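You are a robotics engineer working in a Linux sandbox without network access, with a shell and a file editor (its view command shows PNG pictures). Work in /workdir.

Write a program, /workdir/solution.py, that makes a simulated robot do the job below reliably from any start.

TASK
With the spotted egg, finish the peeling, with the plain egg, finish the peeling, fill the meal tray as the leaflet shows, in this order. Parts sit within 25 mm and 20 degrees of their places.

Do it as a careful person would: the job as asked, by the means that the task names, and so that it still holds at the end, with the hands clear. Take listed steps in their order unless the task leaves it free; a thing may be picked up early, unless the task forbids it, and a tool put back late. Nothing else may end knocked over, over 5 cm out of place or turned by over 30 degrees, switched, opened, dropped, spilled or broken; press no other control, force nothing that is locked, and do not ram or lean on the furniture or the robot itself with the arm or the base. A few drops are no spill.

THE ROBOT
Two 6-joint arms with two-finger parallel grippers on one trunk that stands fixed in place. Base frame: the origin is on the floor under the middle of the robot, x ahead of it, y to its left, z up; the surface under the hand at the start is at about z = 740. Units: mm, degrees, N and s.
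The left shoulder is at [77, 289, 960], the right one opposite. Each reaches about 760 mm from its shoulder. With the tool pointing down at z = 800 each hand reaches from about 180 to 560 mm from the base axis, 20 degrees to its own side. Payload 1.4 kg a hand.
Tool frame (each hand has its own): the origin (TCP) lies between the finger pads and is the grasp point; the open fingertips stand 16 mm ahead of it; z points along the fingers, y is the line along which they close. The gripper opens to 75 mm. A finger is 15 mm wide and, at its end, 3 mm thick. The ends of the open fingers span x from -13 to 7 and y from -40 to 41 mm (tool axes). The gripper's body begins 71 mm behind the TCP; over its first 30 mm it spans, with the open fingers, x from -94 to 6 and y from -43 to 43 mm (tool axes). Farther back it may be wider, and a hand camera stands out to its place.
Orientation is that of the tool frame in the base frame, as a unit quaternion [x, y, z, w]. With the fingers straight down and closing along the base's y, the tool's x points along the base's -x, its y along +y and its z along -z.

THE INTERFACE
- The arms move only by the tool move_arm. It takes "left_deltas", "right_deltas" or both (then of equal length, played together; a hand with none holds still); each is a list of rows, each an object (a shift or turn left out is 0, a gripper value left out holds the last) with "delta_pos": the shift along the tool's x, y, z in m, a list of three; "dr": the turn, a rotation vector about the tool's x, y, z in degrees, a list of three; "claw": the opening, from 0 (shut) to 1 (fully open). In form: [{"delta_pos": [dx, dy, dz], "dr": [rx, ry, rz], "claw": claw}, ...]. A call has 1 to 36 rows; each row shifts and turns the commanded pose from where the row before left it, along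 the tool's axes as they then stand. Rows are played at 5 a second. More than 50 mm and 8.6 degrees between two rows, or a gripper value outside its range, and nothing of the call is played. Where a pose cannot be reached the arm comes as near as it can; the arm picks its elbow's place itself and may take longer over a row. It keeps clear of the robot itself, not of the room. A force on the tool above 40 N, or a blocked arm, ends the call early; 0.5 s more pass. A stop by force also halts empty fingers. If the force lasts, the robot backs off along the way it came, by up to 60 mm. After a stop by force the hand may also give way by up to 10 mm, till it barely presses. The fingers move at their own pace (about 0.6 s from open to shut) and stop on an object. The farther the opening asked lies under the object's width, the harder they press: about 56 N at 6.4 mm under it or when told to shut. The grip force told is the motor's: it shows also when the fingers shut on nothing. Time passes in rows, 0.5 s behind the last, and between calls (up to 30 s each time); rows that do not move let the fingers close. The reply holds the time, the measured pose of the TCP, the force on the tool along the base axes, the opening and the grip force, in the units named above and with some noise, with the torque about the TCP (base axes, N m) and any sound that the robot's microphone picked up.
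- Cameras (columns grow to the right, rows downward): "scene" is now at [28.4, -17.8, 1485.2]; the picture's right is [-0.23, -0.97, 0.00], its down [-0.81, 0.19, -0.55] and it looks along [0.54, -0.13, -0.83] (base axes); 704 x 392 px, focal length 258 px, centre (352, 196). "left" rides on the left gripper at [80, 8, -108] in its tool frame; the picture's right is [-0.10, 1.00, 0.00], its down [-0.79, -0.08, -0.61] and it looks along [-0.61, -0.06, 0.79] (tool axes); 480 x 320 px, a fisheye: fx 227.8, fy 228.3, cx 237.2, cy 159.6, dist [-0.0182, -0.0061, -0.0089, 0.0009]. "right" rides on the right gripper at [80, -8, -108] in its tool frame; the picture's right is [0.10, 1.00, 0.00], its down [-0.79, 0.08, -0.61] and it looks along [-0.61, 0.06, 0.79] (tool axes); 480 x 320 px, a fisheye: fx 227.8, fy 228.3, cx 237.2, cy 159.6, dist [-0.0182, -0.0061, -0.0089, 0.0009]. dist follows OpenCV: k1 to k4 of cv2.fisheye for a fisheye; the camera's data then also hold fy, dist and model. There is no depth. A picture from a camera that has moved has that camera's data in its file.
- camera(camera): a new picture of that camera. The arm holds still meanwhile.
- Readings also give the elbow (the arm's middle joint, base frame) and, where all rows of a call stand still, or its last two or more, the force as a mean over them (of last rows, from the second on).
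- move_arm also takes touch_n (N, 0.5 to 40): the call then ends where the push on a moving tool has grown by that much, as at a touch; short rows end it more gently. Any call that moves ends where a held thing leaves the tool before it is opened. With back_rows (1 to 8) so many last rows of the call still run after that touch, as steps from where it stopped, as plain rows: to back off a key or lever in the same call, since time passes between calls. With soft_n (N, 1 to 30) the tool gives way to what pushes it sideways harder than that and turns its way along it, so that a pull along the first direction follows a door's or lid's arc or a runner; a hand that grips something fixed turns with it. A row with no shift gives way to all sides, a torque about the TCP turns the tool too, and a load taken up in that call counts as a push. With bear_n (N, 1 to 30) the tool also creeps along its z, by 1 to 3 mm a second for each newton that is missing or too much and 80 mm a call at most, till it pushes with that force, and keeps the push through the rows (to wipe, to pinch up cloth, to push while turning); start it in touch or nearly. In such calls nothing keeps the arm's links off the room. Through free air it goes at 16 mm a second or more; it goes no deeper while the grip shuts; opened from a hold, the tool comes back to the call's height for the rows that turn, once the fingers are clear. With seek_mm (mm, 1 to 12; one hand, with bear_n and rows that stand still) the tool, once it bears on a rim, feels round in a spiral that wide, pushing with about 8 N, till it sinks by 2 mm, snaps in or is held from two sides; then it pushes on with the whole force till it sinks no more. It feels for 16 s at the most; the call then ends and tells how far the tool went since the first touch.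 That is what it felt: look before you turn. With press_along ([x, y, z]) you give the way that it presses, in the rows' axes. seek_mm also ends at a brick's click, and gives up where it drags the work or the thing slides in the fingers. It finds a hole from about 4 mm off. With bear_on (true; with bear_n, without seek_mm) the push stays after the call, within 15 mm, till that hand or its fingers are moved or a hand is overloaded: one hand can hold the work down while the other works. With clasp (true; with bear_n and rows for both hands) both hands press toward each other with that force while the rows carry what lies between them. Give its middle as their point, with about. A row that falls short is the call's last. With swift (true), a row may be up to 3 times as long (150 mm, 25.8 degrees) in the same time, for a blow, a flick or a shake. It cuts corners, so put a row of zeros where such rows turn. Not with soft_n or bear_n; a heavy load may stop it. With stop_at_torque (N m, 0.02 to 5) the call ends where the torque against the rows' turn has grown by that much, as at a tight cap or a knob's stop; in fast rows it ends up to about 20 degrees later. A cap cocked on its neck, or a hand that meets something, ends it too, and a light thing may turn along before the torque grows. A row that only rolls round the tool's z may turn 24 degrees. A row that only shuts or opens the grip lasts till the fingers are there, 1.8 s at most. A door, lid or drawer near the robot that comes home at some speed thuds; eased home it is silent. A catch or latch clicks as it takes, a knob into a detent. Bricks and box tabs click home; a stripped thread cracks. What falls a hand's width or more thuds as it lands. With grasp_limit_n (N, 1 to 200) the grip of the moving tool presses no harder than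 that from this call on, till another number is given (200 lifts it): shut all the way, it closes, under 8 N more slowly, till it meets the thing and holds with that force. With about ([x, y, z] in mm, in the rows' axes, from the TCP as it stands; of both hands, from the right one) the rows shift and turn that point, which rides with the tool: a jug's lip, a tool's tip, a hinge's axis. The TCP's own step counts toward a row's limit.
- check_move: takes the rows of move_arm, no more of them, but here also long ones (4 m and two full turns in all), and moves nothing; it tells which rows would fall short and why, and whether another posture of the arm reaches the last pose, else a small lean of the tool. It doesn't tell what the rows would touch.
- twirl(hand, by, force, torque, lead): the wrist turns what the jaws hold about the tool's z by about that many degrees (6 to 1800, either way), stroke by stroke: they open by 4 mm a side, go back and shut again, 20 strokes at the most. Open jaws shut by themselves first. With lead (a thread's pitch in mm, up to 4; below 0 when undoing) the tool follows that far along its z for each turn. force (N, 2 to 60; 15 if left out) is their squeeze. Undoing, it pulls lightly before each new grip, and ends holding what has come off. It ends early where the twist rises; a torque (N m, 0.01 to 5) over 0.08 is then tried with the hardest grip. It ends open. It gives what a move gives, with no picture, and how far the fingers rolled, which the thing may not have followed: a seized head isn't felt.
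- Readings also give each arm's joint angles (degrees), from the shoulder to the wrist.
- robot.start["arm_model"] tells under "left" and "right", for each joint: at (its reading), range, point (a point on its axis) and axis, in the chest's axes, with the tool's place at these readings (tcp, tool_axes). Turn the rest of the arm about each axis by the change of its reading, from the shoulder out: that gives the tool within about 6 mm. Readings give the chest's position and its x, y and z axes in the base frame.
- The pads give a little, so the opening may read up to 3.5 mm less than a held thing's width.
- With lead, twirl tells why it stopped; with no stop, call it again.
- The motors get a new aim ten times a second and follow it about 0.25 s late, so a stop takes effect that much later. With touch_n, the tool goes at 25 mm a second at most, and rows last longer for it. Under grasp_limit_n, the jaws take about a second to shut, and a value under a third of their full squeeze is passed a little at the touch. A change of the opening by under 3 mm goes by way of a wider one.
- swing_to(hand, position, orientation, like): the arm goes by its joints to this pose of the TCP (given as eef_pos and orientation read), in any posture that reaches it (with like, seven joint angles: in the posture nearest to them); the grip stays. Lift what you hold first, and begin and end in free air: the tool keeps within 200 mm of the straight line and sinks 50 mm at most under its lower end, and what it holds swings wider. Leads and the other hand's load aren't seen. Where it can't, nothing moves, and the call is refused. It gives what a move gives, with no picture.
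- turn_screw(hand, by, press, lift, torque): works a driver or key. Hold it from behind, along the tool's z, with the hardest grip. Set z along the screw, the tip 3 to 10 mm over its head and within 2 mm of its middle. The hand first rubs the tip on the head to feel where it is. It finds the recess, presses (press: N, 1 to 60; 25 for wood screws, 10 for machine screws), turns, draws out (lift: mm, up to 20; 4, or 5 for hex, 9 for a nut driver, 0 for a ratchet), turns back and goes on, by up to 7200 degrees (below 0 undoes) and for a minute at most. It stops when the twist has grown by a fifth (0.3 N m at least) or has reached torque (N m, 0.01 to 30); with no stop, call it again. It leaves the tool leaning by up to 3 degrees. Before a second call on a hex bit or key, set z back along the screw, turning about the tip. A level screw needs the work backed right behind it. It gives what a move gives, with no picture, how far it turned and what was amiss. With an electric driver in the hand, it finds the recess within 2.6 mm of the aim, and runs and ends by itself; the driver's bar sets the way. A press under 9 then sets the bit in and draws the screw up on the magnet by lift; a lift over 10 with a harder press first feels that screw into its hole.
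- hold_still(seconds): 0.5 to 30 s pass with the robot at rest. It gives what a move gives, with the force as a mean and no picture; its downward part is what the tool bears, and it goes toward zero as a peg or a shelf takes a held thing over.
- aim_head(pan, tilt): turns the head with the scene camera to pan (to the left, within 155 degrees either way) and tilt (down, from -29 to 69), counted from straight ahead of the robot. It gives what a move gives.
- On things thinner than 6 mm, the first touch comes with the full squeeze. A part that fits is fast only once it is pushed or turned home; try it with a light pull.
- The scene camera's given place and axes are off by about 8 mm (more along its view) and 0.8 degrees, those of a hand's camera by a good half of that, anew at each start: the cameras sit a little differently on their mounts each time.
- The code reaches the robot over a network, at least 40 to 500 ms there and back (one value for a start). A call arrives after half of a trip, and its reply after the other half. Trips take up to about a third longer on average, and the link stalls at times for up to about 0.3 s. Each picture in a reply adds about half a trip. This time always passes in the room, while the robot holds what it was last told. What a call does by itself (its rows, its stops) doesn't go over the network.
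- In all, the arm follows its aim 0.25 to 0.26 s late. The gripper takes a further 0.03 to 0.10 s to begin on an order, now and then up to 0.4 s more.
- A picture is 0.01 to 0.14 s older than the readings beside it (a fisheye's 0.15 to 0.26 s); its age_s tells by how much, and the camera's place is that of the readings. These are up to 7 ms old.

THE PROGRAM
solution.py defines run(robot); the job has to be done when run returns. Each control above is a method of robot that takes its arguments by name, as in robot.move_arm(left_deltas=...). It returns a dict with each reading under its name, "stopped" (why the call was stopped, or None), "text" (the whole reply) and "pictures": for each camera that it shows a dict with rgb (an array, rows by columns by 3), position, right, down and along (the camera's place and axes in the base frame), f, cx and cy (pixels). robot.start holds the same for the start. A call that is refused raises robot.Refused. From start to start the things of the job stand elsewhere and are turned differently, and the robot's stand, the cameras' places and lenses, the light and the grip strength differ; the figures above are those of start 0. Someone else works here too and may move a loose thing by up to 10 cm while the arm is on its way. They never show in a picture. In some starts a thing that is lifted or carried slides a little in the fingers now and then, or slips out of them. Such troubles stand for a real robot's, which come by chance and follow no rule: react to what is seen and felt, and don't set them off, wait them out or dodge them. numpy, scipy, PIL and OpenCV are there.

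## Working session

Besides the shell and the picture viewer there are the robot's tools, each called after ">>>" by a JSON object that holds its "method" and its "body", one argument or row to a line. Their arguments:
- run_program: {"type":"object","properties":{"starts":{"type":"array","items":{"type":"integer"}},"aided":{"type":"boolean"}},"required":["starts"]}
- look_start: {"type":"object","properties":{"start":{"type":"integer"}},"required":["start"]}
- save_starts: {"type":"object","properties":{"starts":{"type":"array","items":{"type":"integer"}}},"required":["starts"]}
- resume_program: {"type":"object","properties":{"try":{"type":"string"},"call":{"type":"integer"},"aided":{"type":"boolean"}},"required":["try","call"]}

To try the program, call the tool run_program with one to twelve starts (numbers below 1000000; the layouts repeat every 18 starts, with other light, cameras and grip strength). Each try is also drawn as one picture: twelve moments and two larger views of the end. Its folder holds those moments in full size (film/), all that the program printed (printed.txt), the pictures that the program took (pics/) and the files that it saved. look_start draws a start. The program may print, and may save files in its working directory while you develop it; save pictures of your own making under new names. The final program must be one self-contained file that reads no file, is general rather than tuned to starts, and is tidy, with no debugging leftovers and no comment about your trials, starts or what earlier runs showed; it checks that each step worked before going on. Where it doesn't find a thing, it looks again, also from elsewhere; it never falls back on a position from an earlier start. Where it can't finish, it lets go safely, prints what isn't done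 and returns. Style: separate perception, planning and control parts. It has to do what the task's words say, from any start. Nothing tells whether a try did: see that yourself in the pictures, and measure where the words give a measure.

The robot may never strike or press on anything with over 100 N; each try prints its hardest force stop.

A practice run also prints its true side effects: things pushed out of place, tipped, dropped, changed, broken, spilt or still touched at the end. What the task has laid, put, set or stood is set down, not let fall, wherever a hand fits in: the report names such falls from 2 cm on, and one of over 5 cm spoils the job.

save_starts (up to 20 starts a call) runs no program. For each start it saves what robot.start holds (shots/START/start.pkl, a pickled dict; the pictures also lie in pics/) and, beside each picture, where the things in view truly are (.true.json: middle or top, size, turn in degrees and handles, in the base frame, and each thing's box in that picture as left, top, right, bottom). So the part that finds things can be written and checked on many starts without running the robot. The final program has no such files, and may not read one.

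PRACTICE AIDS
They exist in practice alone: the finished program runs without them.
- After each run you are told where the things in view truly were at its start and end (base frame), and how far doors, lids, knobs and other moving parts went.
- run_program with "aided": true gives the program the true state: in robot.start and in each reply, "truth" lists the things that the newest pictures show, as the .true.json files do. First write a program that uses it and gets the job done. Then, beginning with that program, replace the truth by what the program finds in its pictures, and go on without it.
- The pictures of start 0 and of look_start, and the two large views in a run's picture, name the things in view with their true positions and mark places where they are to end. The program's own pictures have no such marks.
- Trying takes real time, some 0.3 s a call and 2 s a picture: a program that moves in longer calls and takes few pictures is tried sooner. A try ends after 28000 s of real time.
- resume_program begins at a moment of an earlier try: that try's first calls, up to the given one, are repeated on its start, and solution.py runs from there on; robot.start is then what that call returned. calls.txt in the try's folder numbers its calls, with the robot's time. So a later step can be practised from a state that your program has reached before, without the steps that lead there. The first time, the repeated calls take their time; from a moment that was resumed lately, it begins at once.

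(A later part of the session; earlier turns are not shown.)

```bash
cd /workdir; sed -n 1,400p src/c_planning.py
```

```text
# ======================================================================
# Planning
# ======================================================================

HOVER = 55.0            # how far the hand waits and looks above a grasp or a place
RELEASE_GAP = 2.0       # room that each finger needs to let go
SLACK = 2.5             # how much less room will do for a move that is under way
PINCHED = 100.0         # a move that costs this much is too tight to begin, though one that is under way goes on
PLATFORM_EDGE, PLATFORM_TOP = 180.0, 900.0


# ---------------------------------------------------------------- clearance

def hand_model():
    """Points on the hand (tool frame): x, y, z, how it moves with the half opening, room it needs."""
    sections = ((16, (-6, 0, 6), 3, 0), (10, (-9, 7), 4.5, 0), (4, (-13, -3, 7), 6, 0), (-3, (-18, 7), 8, 0),
                (-11, (-24, -8, 7), 10, 1), (-20, (-35, 7), 13, 1), (-30, (-48, -20, 7), 17, 2),
                (-41, (-70, -32, 7), 22, 2), (-52, (-92, -64, -36, -14, 7), 27, 4))
    fingers = [(x, side * y, z, side, room) for z, xs, thickness, room in sections
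               for x in xs for y in (0, thickness) for side in (1, -1)]
    body = [(x, y, z, 0, 5) for x in (-94, -60, -27, 6) for y in (-43, 0, 43) for z in (-60, -100)]
    camera_and_wrist = [(90, 0, -121, 0, 28), (45, 0, -110, 0, 22), (-44, 0, -166, 0, 60)]
    return np.array(fingers + body + camera_and_wrist, float)


HAND = hand_model()
FINGERTIPS = HAND[HAND[:, 2] >= 10]


def hand_points(model, tools, openings):
    return transform(tools, model[:, :3] + np.multiply.outer(np.divide(openings, 2), model[:, 3])[..., None] * Y)


def distance_to_things(things, points):
    """Distance to the nearest of the things. A food makes way for a light push, so reaching into one counts for less."""
    distance = np.full(points.shape[:-1], 99.0)
    for thing in things:
        radius = np.hypot(*thing.kind.half[:2])
        near = (abs(points - at(thing.pose)) < np.array([radius, radius, thing.kind.half[2]]) + 75).all(-1)
        gap = thing.distance(points[near])
        distance[near] = np.minimum(distance[near], gap if thing.kind in HOLLOWS else gap - gap.clip(-6, 0) * 5 / 6)
    return distance


def distance_to_room(table, points, top=True):
    """Distance to the robot's platform, the leaflet and the table top."""
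    distance = np.maximum(points[..., 0] - PLATFORM_EDGE, points[..., 2] - PLATFORM_TOP)
    if top:
        distance = np.minimum(distance, points[..., 2] - TABLE_Z)
    if table.leaflet is not None:
        local = transform(inverse(table.leaflet @ turn(Y, LEAFLET_LEAN)), points)
        outside = np.maximum(np.maximum(-local[..., 0], abs(local[..., 1]) - LEAFLET_WIDTH / 2), local[..., 2] - LEAFLET_LENGTH)
        distance = np.minimum(distance, outside - 8)
    return distance


def others(table, thing):
    return [other for other in table.things if other is not thing]


def hand_clearance(table, things, tools, openings, model=HAND):
    points = hand_points(model, tools, openings)
    return (np.minimum(distance_to_things(things, points), distance_to_room(table, points)) - model[:, 4]).min(-1)


def ring_round(kind, height):
    """Points round a food (its own frame) at a height above its underside."""
    inset = kind.edge - np.sqrt(kind.edge ** 2 - max(kind.edge - height, 0) ** 2)
    ring = rounded_rectangle(*(2 * (kind.half[:2] - inset)), kind.corner - inset, height - kind.half[2])
    return along_loop(ring, 11.0)[0]


def side_room(table, thing, poses):
    """Room beside a food that lies at each of these poses."""
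    rings = [ring_round(thing.kind, height) for height in (8, thing.kind.half[2] + 2)]
    points = transform(levelled(poses), np.vstack([*rings, np.zeros(3)]))
    things = others(table, thing)
    room = distance_to_things([other for other in things if other.kind not in HOLLOWS], points)
    for vessel in (other for other in things if other.kind in HOLLOWS):
        room = np.minimum(room, vessel.distance(points, floor=False))
    return room.min(-1)


def lifted(tools, height=HOVER):
    return shift(height * Z) @ tools


def raised(tools, height=HOVER):
    """The poses higher up in the plane of the fingers, in which the open hand comes and goes."""
    closing = tools[..., :3, 1]
    up = Z - closing * closing[..., 2:]
    return shift(height * up / up[..., 2:].clip(0.3)) @ tools


def shortfall(value, plenty, least, slack=0.0):
    """A cost that is 0 from `plenty` on and grows to 1 at `least`. Below that it is pinched for a `slack`, then endless."""
    cost = ramp(value, plenty, least) ** 2 + (value < least) * PINCHED * (1 + least - value)
    return np.where(value < least - slack, np.inf, cost)


def nearness(tools, pose):
    """1 for tool poses that lie over or under a pose and are turned like it, falling to 0 for others."""
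    return ramp(norm((at(tools) - at(pose))[..., :2]), 80, 10) * ramp(angle_between(tools, pose), 40, 0)


def habit_cost(arm, tools):
    """Cost for leaving the pose that the arm has, and for going back to one where it met a setback."""
    return 1.5 * (1 - nearness(tools, arm.pose)) + sum(2.5 * nearness(tools, pose) for pose in arm.shunned)


def posture_cost(arm, tools):
    """Cost of working at these poses: for slanting, and for coming near the end of the arm's reach."""
    lean, tilt = np.degrees(np.arcsin(tools[..., 2, :2].clip(-1, 1))).T * [[-1], [1]]
    margin = arm.reach_margin(tools, lifted, raised)
    return ((lean - 5) / 35) ** 2 + (tilt / 25) ** 2 + 3 * shortfall(margin, 18, 2, 1.5) + habit_cost(arm, tools)


def crowding_cost(table, thing, tools, widths, gaps, least):
    """Cost for the want of room when the hand comes down to these poses with its fingers
    `gaps` away from a thing, and closes on it."""
    around = others(table, thing)
    room = np.minimum(hand_clearance(table, around, tools, widths + 2 * gaps),
                      hand_clearance(table, around, tools, widths + gaps / 2, FINGERTIPS))
    free = room >= least - SLACK
    for height in (12, 30):
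        room[free] = np.minimum(room[free], hand_clearance(table, around, raised(tools[free], height), (widths + 2 * gaps)[free]))
    return 4 * shortfall(room, 7, least, SLACK)


# ---------------------------------------------------------------- grasps

@dataclass
class Grasps:
    """Ways of gripping one thing; each field has one entry for each way."""
    tool: np.ndarray
    width: np.ndarray
    gap: np.ndarray
    cost: np.ndarray

    def __getitem__(self, which):
        return Grasps(*(field[which] for field in vars(self).values()))

    def __add__(self, other):
        return Grasps(*map(np.concatenate, zip(vars(self).values(), vars(other).values())))


def width_along(kind, directions):
    """What the fingers must span to close on a food along these directions (its own frame)."""
    if kind in (EGG, TANGERINE):
        return norm(directions * kind.size)
    dx, dy, dz = abs(directions).T
    if kind is TUB:
        return kind.size[1] + 10 * dz
    square = np.hypot(dy, dz)
    return (kind.size[1] + 13 * dx) / square + (kind is TEMPEH) * kind.size[2] * dz


def either_way(*values):
    return sorted({0, *values, *np.negative(values)})


def tools_at(thing, closing, lean, tilt, overlap, offset=0.0, height=0.0):
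    """Tool poses whose fingertips reach `overlap` past a point of a thing, and the widths that they span.
    The point lies `offset` along the thing and `height` above its middle."""
    frame = levelled(thing.pose)
    tools = (frame @ shift(np.outer(offset, X) + np.outer(height, Z)) @ tool_attitude(closing, lean, tilt)
             @ shift(np.outer(overlap - FINGERTIP, Z) + np.outer(np.clip(overlap / 5, 0, 3), X)))
    return tools, width_along(thing.kind, (inverse(frame) @ tools)[:, :3, 1])


def with_gaps(tools, widths, costs):
    """Grasps with a generous and with a tight gap between the open fingers and the thing."""
    gaps = np.minimum(9, (FULL_OPENING - 2 - widths) / 2)
    grasps = Grasps(tools, widths, gaps, costs) + Grasps(tools, widths, np.minimum(gaps, 4.5), costs + 1)
    return grasps[grasps.gap > 4]


def grasps_for(thing, far=False):
    """Candidate grasps for carrying a food. Those for a `far` one reach farther, and will do for a short way."""
    kind = thing.kind
    closings = np.arange(0, 360, 15) if kind.period in (0, 360) else [90, 270]
    leans = np.r_[np.arange(-31, 48, 6), 50, 53] if not far else np.r_[np.arange(-31, 42, 6), np.arange(44, 54, 1.5)]
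    tilts = either_way(*{TEMPEH: (), TUB: (10, 20) if far else ()}.get(kind, (10, 20, 28)))
    heights = kind.half[2] - np.array([6.5, 4]) if kind in (TEMPEH, TUB) else [0]
    offsets = either_way(*{ROLL: (12, 24, 34, 42), TEMPEH: (10, 20)}.get(kind, ()))
    offsets = [offset for offset in offsets if far or abs(offset) < 0.21 * kind.size[0]]
    closing, lean, tilt, overlap, offset, height = combinations(closings, leans, tilts, [10, 6], offsets, heights)
    tools, widths = tools_at(thing, closing, lean, tilt, overlap, offset, height)
    lengthwise = abs(dot(tools[:, :3, 1], thing.pose[:3, 0])) * (kind.period > 0)
    return with_gaps(tools, widths, 40 * lengthwise ** 2 * (1 - lengthwise ** 2) + (offset / 22) ** 2
                     + ((10 - overlap) / 6) ** 2 + (height - heights[0]) / 3)


def end_grasps(egg):
    """Grasps by an egg's ends, where the pads can't catch the loose pieces that still lean on its flanks."""
    grasps = grasps_for(egg)
    return grasps[abs(unit(grasps.tool[:, :3, 1] * [1, 1, 0]) @ egg.pose[:3, 0]) > 0.92]


def scoops_for(table, roll):
    """Grasps of a far roll with the hand on its side and wide open, the lower finger at the roll's foot.
    That finger must get down to the floor, so it needs room over any rim before the roll."""
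    closing, lean, tilt, offset = combinations(np.add.outer([90, 270], either_way(10)).ravel(), np.arange(-37, 44, 5),
                                               np.outer([-1, 1], [37, 42, 47, 52, 56]).ravel(), either_way(12, 24))
    tools, widths = tools_at(roll, closing, lean, tilt, np.ones(len(lean)), offset, np.zeros(len(lean)))
    gaps = (FULL_OPENING - 3 - widths) / 2
    tools = tools @ shift(np.outer(np.sign(tools[:, 2, 1]) * (gaps - 1.5), Y))
    lowest = hand_points(FINGERTIPS, tools, widths + 2 * gaps)[..., 2].min(-1)
    tools = raised(tools, (at(roll.pose)[2] - ROLL.half[2] + 1.5 - lowest)[:, None])
    scoops = Grasps(tools, widths, gaps, (offset / 12) ** 2 + (wrap(closing, 90) / 6) ** 2 + ramp(abs(tilt), 42, 56))
    scoops = scoops[np.maximum(*(reach_margin(hand, tools) for hand in SIDE)) > -10]
    rims = [vessel for vessel in table.vessels if not vessel.covers(at(roll.pose))]
    room = distance_to_things(rims, hand_points(HAND, scoops.tool, scoops.width + 2 * scoops.gap)).min(-1)
    return replace(scoops, cost=scoops.cost + 4 * shortfall(room, 14, 6, SLACK))


def far_grasps(table, thing):
    grasps = grasps_for(thing, far=True)
    return grasps + scoops_for(table, thing) if thing.kind is ROLL else grasps


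def is_scoop(tool):
    return abs(tool[2, 1]) > 0.55


def centred(holds):
    """Poses in the tool's frame, moved to the middle between the fingers."""
    return shift(-at(holds) * Y) @ holds


def gripped(thing, tool):
    """The pose of a thing in the tool's frame, once the closing fingers have squared and centred it."""
    skew = wrap(yaw_of(tool @ turn(Z, 90)) - 90 - yaw_of(thing.pose), 180) * (thing.kind.period == 180)
    return centred(inverse(nudged(tool, np.r_[0, 0, 0, -skew * Z])) @ thing.pose)


def is_close(A, B, looks):
    """Whether what a hand sees from one pose still holds at another; after some looks, less will do."""
    return norm(at(A) - at(B)) < 18 + 6 * looks and angle_between(A, B) < 14 + 3 * looks


def feasible_grasps(table, arm, thing, grasps, batch=250):
    """Those grasps that the arm can take, with their whole cost, in batches from the cheapest on."""
    fingertips = hand_points(np.array([[0, 4, FINGERTIP, 1], [0, -4, FINGERTIP, -1]]), grasps.tool, grasps.width)
    costs = grasps.cost + posture_cost(arm, grasps.tool) + litter_at(table, fingertips, 16).sum(-1) / 50
    grasps = replace(grasps, cost=costs)[np.argsort(costs)[:np.isfinite(costs).sum()]]
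    for first in range(0, len(grasps.cost), batch):
        some = grasps[first:first + batch]
        least = some.cost[0]
        some.cost = some.cost + crowding_cost(table, thing, some.tool, some.width, some.gap, 1.0)
        clear = hand_clearance(table, [thing], some.tool, some.width + 2 * some.gap) > 0
        yield least, some[np.isfinite(some.cost) & clear]


# ---------------------------------------------------------------- places

@dataclass
class Places:
    """Poses in which a thing may be laid down, and what each costs."""
    pose: np.ndarray
    cost: np.ndarray
    play: float = RELEASE_GAP   # room that the hand needs there on each side


def with_slants(kind, poses, costs, fine=False):
    """Places at these level poses, with the slants at which a kind may be let go; if `fine`, with more of them."""
    rolls = {EGG: np.arange(-180, 180, 12), ROLL: either_way(8, 15, 24), TANGERINE: either_way(12), TEMPEH: either_way(7)}
    pitches = {EGG: either_way(9), TANGERINE: either_way(12)}.get(kind, either_way(4, 8) if fine else [0])
    which, roll, pitch = combinations(np.flatnonzero(np.isfinite(costs)), rolls.get(kind, [0]), pitches)
    per_roll, per_pitch = {EGG: (0, 1 / 9), TANGERINE: (1 / 12, 1 / 9), ROLL: (1 / 12, 1 / 4)}.get(kind, (1 / 6, 1 / 4))
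    return Places(poses[which] @ turn(Y, pitch) @ turn(X, roll), costs[which] + (per_roll * roll) ** 2 + (per_pitch * pitch) ** 2)


def places_near(table, thing, target, hand, fine=False):
    """The target and those poses near it that will do as well; unless `fine`, only a few of them."""
    kind = thing.kind
    yaws = np.arange(0, 360, 15) if not kind.period else np.add.outer(np.arange(0, 360, kind.period), either_way(4, 8)).ravel()
    inward = np.outer([6, 12], unit((arm_base(hand) - at(target)) * [1, 1, 0]))
    moves = np.vstack([inward, transform(attitude(target), np.stack(combinations(*[either_way(2.5, 5, 8)] * 2, [0]), -1))])
    move, yaw = combinations(np.arange(len(moves)), yaws)
    poses = shift(moves[move]) @ target @ turn(Z, yaw)
    twins = [replace(food, pose=meal_place(table, food)) for food in others(table, thing) if food.kind is kind]
    left_for_twin = distance_to_things(twins, transform(poses, ring_round(kind, kind.half[2]))).min(-1)
    costs = ((norm(moves[move]) / 9) ** 2 + (wrap(yaw, kind.period or 15) / (4 if kind is EGG else 7)) ** 2
             + 3 * shortfall(side_room(table, thing, poses), 4, -1, SLACK) + 4 * ramp(left_for_twin, 10, 0) ** 2)
    aside = costs.reshape(len(moves), -1)[len(inward):]
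    aside[aside.argsort(0).argsort(0) >= (25 if fine else 1)] = np.inf
    return with_slants(kind, poses, costs, fine)


def meal_place(table, thing):
    """Where the leaflet puts a food."""
    x, y, yaw = next(row[2:] for row in MEAL if row[0] == thing.name)
    pose = table.tray.pose @ level([x, y, 0], yaw)
    return level(table.at_rest(thing.kind, at(pose)), yaw_of(pose))


def meal_places(table, food, arm, fine):
    return places_near(table, food, meal_place(table, food), arm.hand, fine)


def is_served(table, food, distance, angle):
    """Whether a food lies in its compartment, and within a distance and an angle of the leaflet's place."""
    if food.pose is None or table.tray.pose is None:
        return False
    place = meal_place(table, food)
    turned = wrap(yaw_of(food.pose) - yaw_of(place), 180) * (food.kind.period > 0)
    foot = transform(inverse(table.tray.pose) @ levelled(food.pose), ring_round(food.kind, 8))
    inside = hollow_distance(TRAY, foot, False).max() < (9 if food.kind is TUB else 5)
    return inside and norm(at(food.pose) - at(place)) < distance and abs(turned) < angle


def release_opening(table, thing, tool, width):
    """How wide the fingers may open to let go without pushing what stands beside them."""
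    openings = np.minimum(width + 2 * np.arange(RELEASE_GAP, 8), FULL_OPENING)
    room = hand_clearance(table, others(table, thing), np.stack([tool] * len(openings)), openings)
    return openings[room >= min(1.5, room[0] - 0.3)].max()


@dataclass
class Move:
    """A way for one arm to grip a thing and to lay it down."""
    arm: object
    grasp: Grasps
    place: np.ndarray       # the tool's pose when the thing is down
    cost: float


def best_place(table, arm, thing, grasps, places, bound=np.inf):
    """The cheapest move with one of these grasps to one of these places, if it costs less than `bound`."""
    move = None
    for some in np.array_split(np.argsort(grasps.cost), 1 + len(grasps.cost) * len(places.cost) // 30000):
        grasp, place = combinations(some, np.arange(len(places.cost)))
        holds = inverse(centred(inverse(grasps.tool) @ thing.pose))
        cost = grasps.cost[grasp] + places.cost[place]
        worthwhile = (cost < bound) & (dot(places.pose[place, 2, :3], holds[grasp, :3, 2]) < -0.45)
        grasp, place, cost = grasp[worthwhile], place[worthwhile], cost[worthwhile]
        tools = places.pose[place] @ holds[grasp]
        cost = cost + posture_cost(arm, tools)
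        for batch in np.array_split(np.argsort(cost), 1 + len(cost) // 300):
            batch = batch[cost[batch] < bound]
            if not len(batch):
                break
            total = cost[batch] + crowding_cost(table, thing, tools[batch], grasps.width[grasp[batch]], places.play, -1.0)
            if total.min() < bound:
                best = batch[total.argmin()]
                move, bound = Move(arm, grasps[grasp[best]], tools[best], total.min()), total.min() - 0.2
    return move


def plan_move(table, arm, thing, grasps, places, bound=np.inf):
    """The cheapest move of a thing from where it lies to one of the places, or None."""
    move = None
    for least, some in feasible_grasps(table, arm, thing, grasps):
        if not len(places.cost) or least + places.cost.min() >= bound:
            break
        move = best_place(table, arm, thing, some, places, bound) or move
        bound = bound if move is None else move.cost - 0.3
    return move


def cheapest(arms, plan):
    """The cheapest of the moves that plan(arm, bound) gives, or None."""
    best = None
    for arm in arms:
        best = plan(arm, PINCHED if best is None else best.cost) or best
    return best


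def free_places(table, thing, positions, yaws, cost_of, most=120):
    """The cheapest level poses among these at which a food can lie by itself outside the tray, and their costs."""
    positions = np.array([table.at_rest(thing.kind, position) for position in positions.reshape(-1, 3)
                          if not table.tray.covers(position) and (thing.kind is EGG or not table.dish.covers(position))])
    which, yaw = combinations(np.arange(len(positions)), yaws)
    poses = level(positions[which], yaw)
    around = distance_to_room(table, transform(poses, ring_round(thing.kind, 8)), top=False).min(-1)
    on_bare_table = at(poses)[:, 2] < TABLE_Z + thing.kind.half[2] + 1
    cost = 3 * shortfall(np.minimum(side_room(table, thing, poses), around), 35, 4) + 3 * thing.peeled * on_bare_table
    poses, cost = poses[np.isfinite(cost)], cost[np.isfinite(cost)]
    cost = cost + cost_of(poses)
    keep = np.argsort(cost)[:min(most, np.isfinite(cost).sum())]
    return poses[keep], cost[keep]


def relay_places(table, arms, thing, target):
    """Free places, clear of loose shell, at which one of the arms could grip a thing in the way that its target calls for."""
    grasps = grasps_for(thing)
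    lowest = (hand_points(HAND, grasps.tool, grasps.width + 18)[..., 2] - HAND[:, 4]).min(-1)
    grasps = grasps[lowest > at(thing.pose)[2] - thing.kind.half[2] + 1.5]
    last = cheapest(arms, lambda arm, bound: best_place(
        table, arm, thing, grasps, places_near(table, thing, target, arm.hand), bound))
    if last is None:
        return None
    hold = inverse(levelled(thing.pose)) @ last.grasp.tool

    def cost_of(poses):
        way = norm(at(poses) - at(thing.pose))
        cost = (posture_cost(last.arm, poses @ hold) + way / 150
                + litter_at(table, at(poses), 34) / 25 + 20 * ramp(way, 80, 50) * table.dish.covers(at(thing.pose)))
```

```bash
cd /workdir; sed -n 400,730p src/c_planning.py; cat dev/serveonly.py dev/trace.py dev/tubbench.py
```

```text
                + litter_at(table, at(poses), 34) / 25 + 20 * ramp(way, 80, 50) * table.dish.covers(at(thing.pose)))
        cost[norm((at(poses) - arm_base(last.arm.hand))[:, :2]) > 520] += 3
        some = np.argsort(cost)[:1500]
        crowding = np.full(len(cost), np.inf)
        crowding[some] = crowding_cost(table, thing, poses[some] @ hold, np.full(len(some), last.grasp.width), 9.0, 1.0)
        return cost + crowding

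    positions = ground_grid(np.array([470.0, -60, 0]), (190, 450), 35)
    return with_slants(thing.kind, *free_places(table, thing, positions, yaw_of(thing.pose) + np.arange(0, 360, 20), cost_of))


def spare_places(table, thing):
    """Free places within easy reach, not far from a held thing; also such a little higher, in case the fingertips stick out."""
    def cost_of(poses):
        return norm(at(poses) - at(thing.pose)) / 110 + 4 * ramp(strain(thing.kind, poses), 500, 650)

    yaws = yaw_of(thing.pose) + np.arange(-60, 61, 20)
    poses, costs = free_places(table, thing, ground_grid(at(thing.pose), 308, 28), yaws, cost_of, 400)
    which, height = combinations(np.arange(len(costs)), [0, 7, 14])
    return with_slants(thing.kind, lifted(poses[which], height[:, None]), costs[which] + 2 * height, True)


# ---------------------------------------------------------------- far things

TUG = 30.0      # how far a vessel may be drawn to make room behind it


def strain(kind, poses):
    """How hard a thing is to reach: its distance from the handier arm, and more if a long one lies crosswise."""
    def for_hand(hand):
        across = np.sin(np.radians(yaw_of(poses) - azimuth(hand, at(poses)))) ** 2
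        return norm((at(poses) - arm_base(hand))[..., :2]) + 120 * across * (kind.period == 180)

    return np.minimum(*map(for_hand, SIDE))


def distance_out(thing):
    """How far a thing lies from the nearer arm."""
    return min(norm((at(thing.pose) - arm_base(hand))[:2]) for hand in SIDE)


def wall_before(table, thing):
    """The tray or the dish if a thing lies just behind it, where the fingers find little room; else None."""
    gaps = {vessel: gap_to(vessel, at(thing.pose)) for vessel in (table.tray, table.dish)}
    return next((vessel for vessel, gap in gaps.items()
                 if min(gaps.values()) > 0 and gap < 100 and at(vessel.pose)[0] < at(thing.pose)[0]), None)


def nearer_roll_first(table):
    """The rolls are alike, so let the first be the one that is easier to reach; it may lie in the other's way."""
    rolls = [food for food in table.things if food.kind is ROLL]
    for roll, pose in zip(rolls, sorted((roll.pose for roll in rolls), key=lambda pose: strain(ROLL, pose))):
        roll.pose = pose


def match_rolls(table):
    """Let the rolls trade names if more of them then lie in their places."""
    def served(rolls):
        return sum(is_served(table, roll, 25, 20) for roll in rolls)

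    first, second = (food for food in table.foods if food.kind is ROLL)
    if served([replace(first, pose=second.pose), replace(second, pose=first.pose)]) > served([first, second]):
        first.pose, second.pose = second.pose, first.pose


def nearer_places(table, thing):
    """Free places not far off at which a far thing would be easier to grip."""
    def cost_of(poses):
        gain = strain(thing.kind, thing.pose) - strain(thing.kind, poses)
        return 10 * shortfall(gain, 170, 15) + norm(at(poses) - at(thing.pose)) / 120

    yaws = yaw_of(thing.pose) + np.arange(-80, 81, 20)
    return with_slants(thing.kind, *free_places(table, thing, ground_grid(at(thing.pose), 330, 26), yaws, cost_of, 700))


def pressing_poses(arm, thing):
    """Tool poses that lay the shut fingers flat on top of a thing, and their costs."""
    offset, heading, pitch, roll, past = combinations(
        either_way(*{ROLL: (20, 36), TEMPEH: (18,)}.get(thing.kind, ())), either_way(10, 20),
        np.arange(36, 70, 4), [-90, -75, 75, 90], [30, 24, 18, 12, 6])
    points = transform(thing.pose, np.outer(offset, X)) + (thing.kind.half[2] + 25) * Z
    yaw = azimuth(arm.hand, points) + heading
    tools = (level(points, yaw) @ shift(np.outer(past, X)) @ tool_attitude(90, pitch) @ turn(Z, roll) @ shift(-FINGERTIP * Z))
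    for _ in range(5):
        gaps = thing.distance(hand_points(HAND[HAND[:, 2] > -20], tools, np.zeros(len(tools)))).min(-1)
        tools = shift(-np.outer(gaps, Z)) @ tools
    costs = (3 * shortfall(arm.reach_margin(tools), 8, 1.5) + (heading / 20) ** 2 + (offset / 30) ** 2
             + ((30 - past) / 11) ** 2 + abs(abs(roll) - 90) / 40 + abs(pitch - 52) / 30 + 2 * habit_cost(arm, tools))
    best = np.argsort(costs)[:min(400, np.isfinite(costs).sum())]
    return tools[best], costs[best]


def plan_draw(table, thing, arm, bound):
    """The move that presses the fingers on a far thing and draws it nearer, short of the others; or None."""
    def crowding(tools):
        return 4 * shortfall(hand_clearance(table, others(table, thing), lifted(tools, -3), np.zeros(len(tools))), 10, 1)

    tools, costs = pressing_poses(arm, thing)
    if not len(tools):
        return None
    costs, move = costs + crowding(tools), None
    aside, length = combinations(either_way(20, 40, 60, 80), [15, 26, 38, 50])
    strokes = shift(-length[:, None] * turn(Z, azimuth(arm.hand, at(thing.pose)) + aside)[:, :3, 0])
    gains = strain(thing.kind, thing.pose) - strain(thing.kind, strokes @ thing.pose)
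    least_room = min(2, side_room(table, thing, thing.pose[None])[0] - 0.2)
    worth = 8 * shortfall(gains, 50, 2) + 4 * shortfall(side_room(table, thing, strokes @ thing.pose), 25, least_room)
    for k in np.argsort(worth):
        if worth[k] + costs.min() >= bound:
            break
        total = worth[k] + costs + crowding(strokes[k] @ tools)
        if total.min() < bound:
            tool, bound = tools[total.argmin()], total.min()
            move = Move(arm, Grasps(tool, 0.0, 0.0, bound), strokes[k] @ tool, bound)
    return move


def plan_tug(table, vessel, arm, bound):
    """The move that dips the shut fingers into a vessel and draws it nearer by its wall; or None."""
    ahead, aside, closing, lean = combinations(np.arange(10, 140, 5), either_way(12, 24), [45, 90, 135], [0, 12, 24])
    tips = np.c_[at(vessel.pose)[0] - ahead, at(vessel.pose)[1] + aside, np.full(len(ahead), TABLE_Z + 12)]
    tools, shut = shift(tips) @ tool_attitude(closing, lean) @ shift(-FINGERTIP * Z), np.zeros(len(ahead))
    steps = np.arange(6, 22, 2)
    touching = np.array([hand_clearance(table, [vessel], shift(-step * X) @ tools, shut) < 0 for step in steps])
    costs = (4 * shortfall(hand_clearance(table, table.things, tools, shut), 8, 4, SLACK) + posture_cost(arm, tools)
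             + (aside / 15) ** 2 + 3 * ramp(ahead, 80, 0) + np.where(touching.any(0), 0, np.inf))
    best = costs.argmin()
    around = [thing for thing in others(table, vessel) if thing not in table.contents(vessel)]
    rim = transform(shift(-TUG * X) @ vessel.pose, ring_round(vessel.kind, vessel.kind.half[2]))
    if costs[best] >= bound or distance_to_things(around, rim).min() < -1:
        return None
    end = shift(-(steps[touching[:, best].argmax()] + TUG) * X) @ tools[best]
    return Move(arm, Grasps(tools[best], 0.0, 0.0, costs[best]), end, costs[best])


# ---------------------------------------------------------------- peeling

# A piece of shell comes off when something has slid some way over it: the pads do that on the
# flanks, and the floor of the dish on the underside and the blunt end.

RUB_FROM, RUB_TO = 3.0, 16.0    # how far the fingertips reach past the egg's middle before and after a rub
SCOUR_SWAY = 9.0                # how far an egg is drawn over the floor to each side


def off_flanks(egg, tools):
    """Angle between the line along which the fingers close and the line through an egg's flanks."""
    return np.degrees(np.arccos(abs(tools[:, :3, 1] @ egg.pose[:3, 1]).clip(0, 1)))


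def plan_rub(table, arm, egg, bound=np.inf):
    """The move whose grasp is the lower end of a stroke down an egg's flanks; or None."""
    closing, lean, tilt = combinations(np.add.outer([90, 270], either_way(8)).ravel(), np.arange(-22, 27, 4), either_way(5))
    tools, widths = tools_at(egg, closing, lean, tilt, np.full(len(lean), RUB_TO - 1))
    costs = (wrap(closing, 90) / 6) ** 2 + (lean / 14) ** 2 + (tilt / 5) ** 2 + shortfall(-off_flanks(egg, tools), -15, -34)
    best = min((some[some.cost.argmin()] for _, some in feasible_grasps(table, arm, egg, with_gaps(tools, widths, costs))
                if len(some.cost)), key=lambda grasp: grasp.cost, default=None)
    return Move(arm, best, best.tool, best.cost) if best is not None and best.cost < bound else None


def side_grasps(egg):
    """Grasps across an egg with the camera over its blunt end; best with the pads on its flanks,
    where they can't catch another piece."""
    closing, lean, tilt, overlap = combinations([90], np.arange(-34, 54, 6), either_way(6, 12, 18, 26), [9, 6])
    tools, widths = tools_at(egg, closing, lean, tilt, overlap)
    return with_gaps(tools, widths, np.minimum(off_flanks(egg, tools) / 11, 3) ** 2 + (overlap < 9))


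def places_in_dish(table, arm, egg, cost_of):
    """The cheapest free level poses for an egg in the dish, and their costs.
    `cost_of` gets the poses and how far each lies beyond the middle of the dish."""
    outward = unit((at(table.dish.pose) - arm_base(arm.hand)) * [1, 1, 0])
    grid = transform(table.dish.pose, ground_grid(np.zeros(3), DISH.half[:2] - 38, 11).reshape(-1, 3))
    yaws = yaw_of(egg.pose) + np.arange(-180, 180, 20)
    return free_places(table, egg, grid, yaws, lambda poses: (
        cost_of(poses, dot(at(poses) - at(table.dish.pose), outward)) + abs(wrap(yaw_of(poses) - yaw_of(egg.pose))) / 90), 150)


def resting_places(table, arm, egg):
    """Clean places on the near side of the dish where an egg lies with its flanks level and with room all round,
    and from which the hand can tip it onto its blunt end."""
    tipping = tool_attitude(90, -28) @ shift(-7 * Z)

    def cost_of(poses, beyond):
        beside = transform(poses, np.array([[42.0, 0, 0], [-42, 0, 0], [0, 36, 0], [0, -36, 0]]))
        room = distance_to_things(others(table, egg), beside + 5 * Z).min(-1)
        return (litter_at(table, at(poses), 26) / 25 + litter_at(table, beside, 14).sum(-1) / 100
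                + 4 * ramp(room, 12, -6) ** 2 + ((beyond + 22) / 22) ** 2 + np.minimum(posture_cost(arm, poses @ tipping), 12))

    poses, costs = places_in_dish(table, arm, egg, cost_of)
    which, roll, pitch = combinations(np.arange(len(costs)), np.arange(-180, 180, 10), either_way(8))
    return Places(poses[which] @ turn(Y, pitch) @ turn(X, roll), costs[which] + (pitch / 7) ** 2
                  + np.minimum((wrap(roll, 180) / 9) ** 2, 9 + abs(wrap(roll, 180)) / 10) + 5 * (abs(roll) > 90))


def scouring_places(table, arm, egg, piece):
    """Clean places on the far side of the dish where an egg would touch the floor with a piece of its shell."""
    def cost_of(poses, beyond):
        return litter_at(table, at(poses), 24) / 40 + 16 * ramp(beyond, 60, -20) ** 2 + norm(at(poses) - at(egg.pose)) / 60

    poses, costs = places_in_dish(table, arm, egg, cost_of)
    roll_now = np.degrees(np.arctan2(egg.pose[2, 1], egg.pose[2, 2]))
    if piece == CAP:
        rolls, pitches = roll_now + np.array(either_way(12)), [-68, -73, -78]
    else:
        rolls, pitches = either_way(12, 24), either_way(11, 22)
    which, roll, pitch = combinations(np.arange(len(costs)), rolls, pitches)
    poses = poses[which] @ turn(Y, pitch) @ turn(X, roll)
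    poses[:, 2, 3] += norm(poses[:, 2, :3] * EGG.half) - EGG.half[2]
    off_floor = np.degrees(np.arccos(np.clip(poses[:, 2, :3] @ (X if piece == CAP else Z), -1, 1)))
    costs = costs[which] + 4 * shortfall(-off_floor, -12, -26 if piece == CAP else -31)
    return Places(poses[np.isfinite(costs)], costs[np.isfinite(costs)], SCOUR_SWAY)


# ---------------------------------------------------------------- paths

UPRIGHT = 999   # in place of a pull: the way leads through an upright pose near the arm's base
SIGHT = unit(np.array([-0.35, 0, 0.94]))    # the way from a hand's camera to what it looks at, clear of the fingers


def parking(hand):
    """A tool pose beside the work, out of the way of the other arm and of the scene camera."""
    return shift([260, 470 * SIDE[hand], 980]) @ tool_attitude(90 + 35 * SIDE[hand])


def best_view(table, arm, tools, costs, bound):
    """The move to the cheapest of some poses to look from; None if the arm has none."""
    off_body = np.minimum(hand_clearance(table, [], tools, np.full(len(tools), FULL_OPENING)),
                          norm((at(tools @ shift(CAMERA_IN_TOOL)) - arm_base(arm.hand))[:, :2]) - 120)
    costs = costs + 3 * shortfall(arm.reach_margin(tools), 25, 5) + 3 * shortfall(off_body, 40, 10) + 2 * habit_cost(arm, tools)
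    return Move(arm, None, tools[costs.argmin()], costs.min()) if costs.min() < bound else None


def viewpoint(table, thing, arm, bound):
    """The move to a pose from which a hand's camera overlooks a thing."""
    heading, lean, distance = combinations(np.arange(-60, 61, 20), [-32, -20, -8, 5, 15, 25, 40], [250, 220, 290, 330, 400])
    tools = tool_attitude(azimuth(arm.hand, at(thing.pose)) + 90 + heading, lean)
    tools = shift(at(thing.pose)) @ tools @ shift(-CAMERA_IN_TOOL - np.outer(distance, SIGHT))
    return best_view(table, arm, tools, abs(lean - 15) / 20 + 8 * ramp(distance, 250, 410) + abs(heading) / 50, bound)


def top_view(table, egg, arm, bound):
    """Like viewpoint, but from as steeply above as can be, since an egg's direction shows best that way."""
    heading, lean, tilt, aside, distance = combinations(np.arange(-100, 101, 20), np.arange(-20, 41, 6), either_way(15, 30),
                                                        either_way(0.25, 0.5), [220, 250, 290])
    sights = unit(SIGHT + np.outer(aside, Y))
    tools = tool_attitude(azimuth(arm.hand, at(egg.pose)) + 90 + heading, lean, tilt)
    tools = shift(at(egg.pose)) @ tools @ shift(-CAMERA_IN_TOOL - distance[:, None] * sights)
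    slant = np.degrees(np.arccos(-dot(tools[:, 2, :3], sights).clip(-1, 1)))
    costs = (slant / 15) ** 2 + abs(heading) / 100 + abs(tilt) / 50 + 2 * abs(aside) + distance / 100
    return best_view(table, arm, tools, costs, bound)


def showing_pose(table, arm, load):
    """A tool pose not far off at which the hand's camera sees what it holds against the bare table."""
    spots = ground_grid(np.array([440.0, 0, TABLE_Z]), (120, 420), 20).reshape(-1, 3)
    tools = shift(spots) @ tool_attitude(azimuth(arm.hand, spots) + 90, -12) @ shift(85 * unit(CAMERA_IN_TOOL))
    costs = (20 * ramp(distance_to_things(others(table, load), spots + 10 * Z), 99, 40) ** 2
             + 20 * ramp(arm.reach_margin(tools), 25, 0) ** 2 + norm(at(tools) - at(arm.pose)) / 200)
    return tools[costs.argmin()]


def waypoint(hand, tool):
    """A tool pose as azimuth, radius, height, closing direction against the azimuth, tilt and lean."""
    closing, tilt, lean = Rotation.from_matrix((tool @ turn(Y, 180))[:3, :3]).as_euler('ZXY', degrees=True)
    swing, offset = azimuth(hand, at(tool)), at(tool) - arm_base(hand)
    return np.array([swing, norm(offset[:2]), at(tool)[2], wrap(closing - swing), tilt, -lean])


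def pose_at(hand, waypoints):
    swing, radius, z, closing, tilt, lean = waypoints.T
    position = np.c_[radius * np.cos(np.radians(swing)), radius * np.sin(np.radians(swing)), z] + arm_base(hand) * [1, 1, 0]
    return shift(position) @ tool_attitude(swing + closing + 90, lean, tilt)


def lookouts(hand):
    """Tool poses from which a hand's camera sees wide stretches of the table."""
    return pose_at(hand, np.array([[swing * SIDE[hand], 370, 965, 0, 0, 8] for swing in (5, -35)], float))


def eased(length):
    """Shares of a leg for its rows, starting and ending softly; `length` is in full-speed rows."""
    share = np.linspace(0, 1, 2 + int(1.5 * length))[1:]
    return share * share * (3 - 2 * share)


def straight(start, goal, pace):
    """Rows along a straight line, of at most `pace` mm each."""
    step = step_between(start, goal)
    return nudged(start, np.outer(eased(max(norm(step[:3]) / pace, norm(step[3:]) / min(7, pace / 3))), step))


def arc(hand, start, goal, pull, pace):
    """Rows that swing round the arm's base from one waypoint to another, drawn in by `pull` half way."""
    def poses(share):
        return pose_at(hand, start + np.outer(share, goal - start) - np.outer(np.sin(np.pi * share) * pull, np.eye(6)[1]))

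    probe = poses(np.linspace(0, 1, 21))
    fastest = max(norm(np.diff(at(probe), axis=0)).max() / pace, angle_between(probe[:-1], probe[1:]).max() / min(7.5, pace / 5))
    return poses(eased(20 * fastest))


def plan_path(table, arm, goal, opening, load=None):
    """Rows from the arm's pose to a goal, over the things between, and no higher than need be.
    `load` is the thing in the hand. The farther out the hand is, the more it sways off its path."""
    things, pace = others(table, load), 45 if load is None else 30

    def clearance(tools):
        room = hand_clearance(table, things, tools, np.full(len(tools), opening))
        if load is not None:
            points = np.vstack([ring_round(load.kind, height) for height in (1, 8, load.kind.half[2])])
            points = transform(tools @ inverse(arm.pose) @ levelled(load.pose), points)
            room = np.minimum(room, np.minimum(distance_to_things(things, points), distance_to_room(table, points)).min(-1))
        return room

    first, last = waypoint(arm.hand, arm.pose), waypoint(arm.hand, goal)
    ends = np.stack([arm.pose, goal])
    end_room, spare = clearance(ends), min(5.0, arm.reach_margin(ends).min()) - 0.5
    detours = zip(*combinations([0, 15, 35, 65, 110, 170], [0, 40, 100, 180, UPRIGHT]))
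    options = []
    for rise, pull in sorted(detours, key=lambda detour: detour[0] + detour[1] / 4):
        a, b = (np.r_[end[:2], max(end[2], min(first[2], last[2]) + rise), end[3:]] for end in (first, last))
        upright = np.array([(a[0] + b[0]) / 2, 450, max(a[2], b[2]), 0, 0, 10])
        across = [(a, upright, 0), (upright, b, 0)] if pull == UPRIGHT else [(a, b, pull)]
        rows = np.vstack([arc(arm.hand, *leg, pace) for leg in ((first, a, 0), *across, (b, last, 0))
                          if norm(leg[1] - leg[0]) > 0.01] or [goal[None]])
        sway = 23 + 15 * ramp(norm((at(rows) - arm_base(arm.hand))[:, :2]), 450, 610)
        needed = np.min(end_room[:, None] - 2 + 0.3 * norm(at(rows) - at(ends)[:, None]), 0).clip(max=sway)
        lack = max(0, np.max(needed - clearance(rows))) + 3 * max(0, spare - arm.reach_margin(rows).min())
        if lack == 0:
            return rows
        options.append((lack, len(options), rows))
    return min(options)[2]
def _work(self):
    table = self.table
    self.find_all()
    self.examine(table.dish, *table.eggs)
    self.fill_tray()
Job.work = _work


# ---- development trace
import time as _time, pickle as _pickle, traceback as _tb
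np.set_printoptions(precision=1, suppress=True, linewidth=200)
_LOG = open('trace.txt', 'w', buffering=1); _LOOKS = []; _S = {'t': 0, 'truth': None, 'pics': 0, 'calls': 0}
_KIND = {'spotted egg':EGG,'plain egg':EGG,'steel meal tray':TRAY,'rice cake roll':ROLL,'fried tempeh':TEMPEH,'chilli sauce tub':TUB,'tangerine':TANGERINE,'green peeling dish':DISH,'serving platter':PLATTER}
def _log(*a): print('%3d t%.0f' % (_S['calls'], _S['t']), *a, file=_LOG)
def _ang(h, T):
    z, x, y = Rotation.from_matrix((T @ turn(Y, 180))[:3, :3]).as_euler('ZXY', degrees=True)
    return '%s%s(r%d c%d l%d t%d)' % (h[0], np.round(at(T)).astype(int).tolist(), norm((at(T) - arm_base(h))[:2]), wrap(z - azimuth(h, at(T))), -y, x)
class _Robot:
    def __init__(s, r): s.r = r; s.start = r.start; s.Refused = r.Refused
    def __getattr__(s, n):
        def call(**k):
            _S['calls'] += 1
            r = getattr(s.r, n)(**k); _S['t'] = r.get('t', _S['t'])
            if n == 'camera': _S['truth'] = r.get('truth'); _S['pics'] += 1; _S['picture'] = r['pictures'][k['camera']]
            x = [l for l in r['text'].split('\n') if not l.startswith(('t:', 'left_', 'right_', 'chest', 'head pan', 'left joints', 'right joints', 'stops so far'))]
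            if x and n == 'move_arm': _log('   >>', x)
            return r
        return call
def _wrap(cls, name, after):
    f = getattr(cls, name) if cls else globals()[name]
    def g(*a, **k):
        t = _time.process_time(); r = f(*a, **k); after(r, _time.process_time() - t, *a, **k); return r
    setattr(cls, name, g) if cls else globals().__setitem__(name, g)
def _err(th):
    c = [t for t in _S['truth'] or [] if _KIND.get(t['name']) is th.kind and (th.kind is not EGG or t['name'] == th.name)]
    if not c: return '%s%s' % (th.name[:4], np.round(at(th.pose)[:2]).astype(int).tolist())
    t = min(c, key=lambda t: norm(np.subtract(t['centre'], at(th.pose))))
    return '%s(%.0f,%.0f,%.0f;%.0f)' % (th.name[:4], *(at(th.pose) - t['centre']), wrap(yaw_of(th.pose) - t['yaw'], th.kind.period) if th.kind.period else 0) + ('~%.0f' % (np.degrees(np.arccos(np.clip(th.pose[2, :3] @ [0, -.375, .927], -1, 1))) - t['tilt']) if th.kind is EGG else '')
_look0 = Job.look; _insp0 = inspect; _alook0 = Arm.look; _take0 = Arm._take
def _take(s, r): s.reply = r; _take0(s, r)
Arm._take = _take
_cor0 = Arm.correct
def _cor(s, *a): _S['bias'] = s.bias(s.reading); _cor0(s, *a)
Arm.correct = _cor
def inspect(view, *a):
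    r = _insp0(view, *a); _S['seen'] = (view, r[0]); return r
def _look(s, arm, *wanted):
    before = {t.name: t.pose for t in s.table.things}; hold = s.hold; t = _time.process_time(); cal = bool(arm.gaugings); _S['seen'] = None
    try: return _look0(s, arm, *wanted)
    finally:
      if _S['seen']:
        view, shown = _S['seen']; bias = _S['bias']; view = view.moved(arm.pose @ inverse(nudged(arm.reading, bias)))
        _LOOKS.append(dict(picture={k: v for k, v in _S['picture'].items() if k != 'rgb'}, jpg=cv2.imencode('.png', view.rgb[..., ::-1])[1], hand=arm.hand, reading=arm.reading, opening=arm.opening, bias0=bias, bias=arm.bias(arm.reading), cam=view.pose,
            before=before, after={t.name: t.pose for t in s.table.things}, shown=[t.name for t in shown], wanted=[t.name for t in wanted], held=s.held and s.held.name, hold0=hold, hold=s.hold, truth=_S['truth'], leaflet=s.table.leaflet, calibrated=cal, tint=view.tint, litter=s.table.litter.astype(np.uint8)))
        _log('look#%d' % (len(_LOOKS) - 1), _ang(arm.hand, arm.pose), 'bias', arm.bias(arm.reading)[2:5], 'by', (arm.bias(arm.reading) - bias)[2:5], *map(_err, shown), *['MISSING ' + w.name for w in wanted if w not in shown],
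             *(['held', _err(s.held), 'same' if s.hold is hold else step_between(hold, s.hold)] if s.held else []), 'cpu%.1f' % (_time.process_time() - t))
Job.look = _look
_wrap(None, 'cheapest', lambda r, t, *a: _log('plan cpu%.1f' % t, r and r.grasp and '%.1f %s -> %s gap%.0f' % (r.cost, _ang(r.arm.hand, r.grasp.tool), _ang(r.arm.hand, r.place), r.grasp.gap)))
_wrap(None, 'survey', lambda r, t, v, tb, *w: _log('survey cpu%.1f' % t, *map(_err, r), 'leaflet', tb.leaflet is not None and np.r_[at(tb.leaflet)[:2], yaw_of(tb.leaflet)]))
_wrap(None, 'litter_at', lambda r, t, tb, p, rad: rad == 36 and _log('area', r))
_wrap(Arm, 'grip', lambda r, t, s, f: _log('grip', f, _ang(s.hand, s.pose), 'opening', s.opening, 'force', s.reply[s.hand + '_grasp_force']))
_wrap(Arm, 'stroke_down', lambda r, t, s, *a: _log('pressed %.1f' % r, _ang(s.hand, s.pose), 'opening', s.opening))
_sc0 = Arm.scour
def _sc(s, p, *a):
    go = s.go; got = []
    def g(*a): go(*a); d = at(s.pose) - at(p); y = unit(p[:3, 1] * [1, 1, 0]); got.append('%.0f/%.0f/%.0f(%.1f)' % (dot(d, y), dot(d, np.cross(Z, y)), d[2], s.opening))
    s.go = g
    try: _sc0(s, p, *a)
    finally: del s.go; _log('scoured', _ang(s.hand, s.pose), *got)
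Arm.scour = _sc
_dr0 = Arm.draw
def _dr(s, p, *a):
    go = s.go; got = []
    def g(*a): go(*a); got.append(str(at(s.pose) - at(p)))
    s.go = g
    try: _dr0(s, p, *a)
    finally: del s.go; _log('drew', at(a[0]) - at(p), *got[-3:-1])
Arm.draw = _dr
_wrap(Arm, 'rest_on_floor', lambda r, t, s, g, d: _log('rested', _ang(s.hand, s.pose), 'miss', step_between(g, s.pose), 'aim', at(s.aim) - at(s.pose)))
_wrap(Arm, 'come_down', lambda r, t, s, g: _log('down', _ang(s.hand, s.pose), 'miss', step_between(g, s.pose)))
_wrap(Arm, 'scoop', lambda r, t, s, g, *a: _log('scooped', _ang(s.hand, s.pose), 'miss', step_between(g, s.pose), 'aim', at(s.aim) - at(s.pose), s.opening))
for _n in ('rub_flanks', 'scour_egg'): _wrap(Job, _n, lambda r, t, s, e, *w: _log('RUB', e.name, np.array(list(w[-1].values())), 'up', e.pose[2, :3] * 10))
_wrap(Job, 'let_go', lambda r, t, s, a, o, **k: _log('let go %.1f' % o))
_wrap(Job, 'serve', lambda r, t, s, f, *a: _log('SERVED', f.name, f.pose is not None and step_between(meal_place(s.table, f), levelled(f.pose))[[0, 1, 5]]))
_wrap(Job, 'peel', lambda r, t, s, e: _log('PEELED', e.name, r))
_wrap(Job, 'draw_nearer', lambda r, t, s, e: _log('DRAWN', e.name, r, at(e.pose), yaw_of(e.pose)))
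_wrap(None, 'relay_places', lambda r, t, *a: _log('relay cpu%.1f' % t, r and len(r.cost)))
_rec0 = Job.recover
def _rec(s):
    _log('SETBACK', s.setback); _S['n'] = _S.get('n', 0) + 1
    if _S['n'] > 14: raise RuntimeError('too many setbacks')
    return _rec0(s)
Job.recover = _rec
_run0 = run
def run(robot):
    try: _run0(_Robot(robot))
    except Exception: _log(_tb.format_exc()); print(_tb.format_exc()[-500:])
    finally: _log('end pics', _S['pics'], 'cpu %.0f' % _time.process_time()); _pickle.dump(_LOOKS, open('looks.pkl', 'wb'))
_MOV = open('moves.txt', 'w', buffering=1); _play0 = Arm._play
def _play(s, commands, *a, **k):
    try: _play0(s, commands, *a, **k)
    finally: print(_S['calls'], len(commands), _ang(s.hand, s.pose), 'cmd-read', step_between(s.reading, commands[-1]), 'trim', s.trim, 'open', s.opening, 'F', s.reply[s.hand + '_ft_force'], 'j', s.reply.get(s.hand + '_joint angles'), file=_MOV)
Arm._play = _play
import sys
exec(open('/workdir/dev/looks.py').read())
import glob
out={}
for d in sorted(glob.glob('/workdir/runs/02[3-9]_*'))+sorted(glob.glob('/workdir/runs/03*')):
    run=d.split('/')[-1]
    try: Ls=load_looks(run)
    except Exception: continue
    for i,L in enumerate(Ls[:150]):
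        p=L['before'].get('tub')
        if p is None or not L['truth']: continue
        tr=[t for t in L['truth'] if 'tub' in t['name']]
        if not tr: continue
        v,tool,bgr=view_of(L); tb=table_from(L,'after'); t=named(tb,'tub')
        if L['held']=='tub':
            t.pose=tool@L['hold0']; pose=fit_held(v,t,tool); q=None if pose is None else Fit(pose,1,1)
        elif 'tub' in L['wanted'] or gap_to(t,at(tool))<60:
            t.pose=p; q=find_close_up(without_neighbours(v,tb,t),tb,t,(1,1),SEARCH_REACH)
        else: continue
        el=unit(at(v.pose)-np.array(tr[0]['centre']))[2]
        out[run,i]=(L['held']=='tub','tub' in L['wanted'],t in tb.contents(tb.tray),el,None if q is None else at(q.pose)-tr[0]['centre'],q and q.agreeing)
pickle.dump(out,open('/workdir/tmp/tub_%s.pkl'%sys.argv[1],'wb'))
```

```bash
cd /workdir; cat dev/ed.py; cat dev/looks.py; cat dev/off.py; cat dev/state.py | head -60; ls runs | awk -F_ '{print $1}' | uniq -c | tr '\n' ' '; ls runs/*/looks.pkl | wc -l
```

```text
A,B,C,D,E=['/workdir/src/'+n for n in ('a_geometry.py','b_perception.py','c_planning.py','d_control.py','e_job.py')]
def sub(f,a,b,n=1):
    s=open(f).read(); assert s.count(a)>=1,(f,a); open(f,'w').write(s.replace(a,b,n))
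def between(f,a,b,new):
    s=open(f).read(); i=s.index(a); j=s.index(b,i+1) if b else len(s); open(f,'w').write(s[:i]+new+s[j:])
exec(open('/workdir/dev/off.py').read())
def load_looks(run): 
    import io
    return pickle.load(open(f'/workdir/runs/{run}/looks.pkl','rb'))
def view_of(L,after=True):
    bgr=cv2.imdecode(L['jpg'],1); pic=dict(L['picture'],rgb=bgr[...,::-1].copy())
    tool1=nudged(L['reading'],L['bias']); tool0=nudged(L['reading'],L['bias0'])
    tool=tool1 if after else tool0
    v=View(pic,camera_pose(pic),L['tint']); v.pose=tool@inverse(tool1)@L['cam']; hide_hand(v,tool,L['opening'])
    return v,tool,bgr
def table_from(L,key='before'):
    tb=Table(); tb.leaflet=L['leaflet']
    for t in [tb.dish,tb.tray,tb.platter]+tb.foods: t.pose=L[key].get(t.name)
    return tb
def named(tb,n): return next(t for t in [tb.dish,tb.tray,tb.platter]+tb.foods if t.name==n)
def overlay(L,crop=None,k=1,label='',tb=None,shown=None,v=None):
    v0,tool,bgr=view_of(L); v=v or v0; tb=tb or table_from(L,'after'); shown=L['shown'] if shown is None else shown
    im=cv2.resize(bgr,None,fx=k,fy=k,interpolation=cv2.INTER_CUBIC)
    for t in tb.things:
        if gap_to(t,at(tool))<200:
            col=(0,255,255) if t.name in shown else (255,255,0) if t.name==L['held'] else (0,0,255)
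            draw(im,v,t.kind,t.pose,col,k)
            if t.kind is EGG:
                P,N=on_egg(np.array([0,0,0,0.]),np.array([10,45,80,110.])); P=transform(t.pose,P); N=transform(attitude(t.pose),N)
                for q,n,p in zip(v.project(P),N,P):
                    if dot(n,at(v.pose)-p)>0: cv2.circle(im,tuple(np.round((q+.5)*k-.5).astype(int)),2,(255,0,0),-1)
    if crop is not None:
        c=v.project(at(named(tb,crop[0]).pose)); h=crop[1]
        im=cv2.copyMakeBorder(im,*[int(400*k)]*4,0); x,y=((c.clip(-100,600)+400)*k).astype(int); h=int(h*k); im=im[y-h:y+h,x-h:x+h].copy()
    cv2.putText(im,label,(3,14),0,.5,(255,255,255),1); return im
if __name__=='__main__' and len(sys.argv)>3 and sys.argv[0].endswith('looks.py'):
    Ls=load_looks(sys.argv[1]); cols=int(sys.argv[2]); k=float(sys.argv[3]); crop=None if sys.argv[4]=='-' else (sys.argv[4].split(':')[0],int(sys.argv[4].split(':')[1]))
    sheet([overlay(Ls[int(i)],crop,k,i) for i in sys.argv[5:]],cols)
# offline helpers
import pickle,json,glob,sys,time
for _f in sorted(glob.glob('/workdir/src/[a-e]_*.py')): exec(compile(open(_f).read(),_f,'exec'))
np.set_printoptions(precision=1,suppress=True,linewidth=170)
KIND={'spotted egg':EGG,'plain egg':EGG,'steel meal tray':TRAY,'rice cake roll':ROLL,'fried tempeh':TEMPEH,'chilli sauce tub':TUB,'tangerine':TANGERINE,'green peeling dish':DISH,'serving platter':PLATTER}
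def readpose(r,h):
    T=shift(r[h+'_eef_pos']); T[:3,:3]=Rotation.from_quat(r[h+'_orientation']).as_matrix(); return T
def truepose(t): return level(np.array(t['centre'],float),t['yaw'])
def draw(im,view,kind,pose,col=(0,255,255),k=1):
    for q in view.project(silhouette(view,transform(pose,kind.outline),3 if kind.size[0]<150 else 8)[0]):
        cv2.circle(im,tuple(np.round((q+.5)*k-.5).astype(int)),0 if k<2 else 1,col,-1)
def sheet(ims,cols,out='/workdir/tmp/a.png'):
    H=max(i.shape[0] for i in ims);W=max(i.shape[1] for i in ims)
    ims=[cv2.copyMakeBorder(np.ascontiguousarray(i),0,H-i.shape[0],0,W-i.shape[1],0) for i in ims]
    while len(ims)%cols: ims.append(ims[0]*0)
    cv2.imwrite(out,np.vstack([np.hstack(ims[i:i+cols]) for i in range(0,len(ims),cols)]))
exec(open('/workdir/dev/looks.py').read())
class BiasedArm:
    def __init__(s,h,bias=np.zeros(6)): s.hand=h; s.shunned=[]; s.b=bias; s.pose=parking(h)
    def reach_margin(s,T,*c):
        T=nudged(T,-s.b); return np.min([reach_margin(s.hand,P) for P in (T,*(f(T) for f in c))],0)
def state(run,i):
    Ls=load_looks(run); L=Ls[i]; tb=table_from(L,'after'); b={}
    for M in Ls[:i+1]: b[M['hand']]=M['bias']
    return tb,[BiasedArm(h,b.get(h,np.zeros(6))) for h in SIDE]
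def ang(h,T):
    z,x,y=Rotation.from_matrix((T@turn(Y,180))[:3,:3]).as_euler('ZXY',degrees=True)
    return '%s(r%d c%d l%d t%d)'%(np.round(at(T)).astype(int).tolist(),norm((at(T)-arm_base(h))[:2]),wrap(z-azimuth(h,at(T))),-y,x)
      1 002       1 003       1 004       1 005       1 006       1 007       1 008       1 009       1 010       1 011       6 012       3 014       1 015       2 016       4 017       4 018       4 019       4 020       4 021       4 022       4 023       4 024       6 025       1 026       6 027       4 028       4 029       4 030       2 031       1 032       4 033       1 034       1 035       2 036       4 037       4 038       4 039       6 040      12 041       1 042      12 043       1 044       1 045      12 046       2 047       2 048       2 049       2 050       6 051       6 052      12 053       4 054      12 055 126
```

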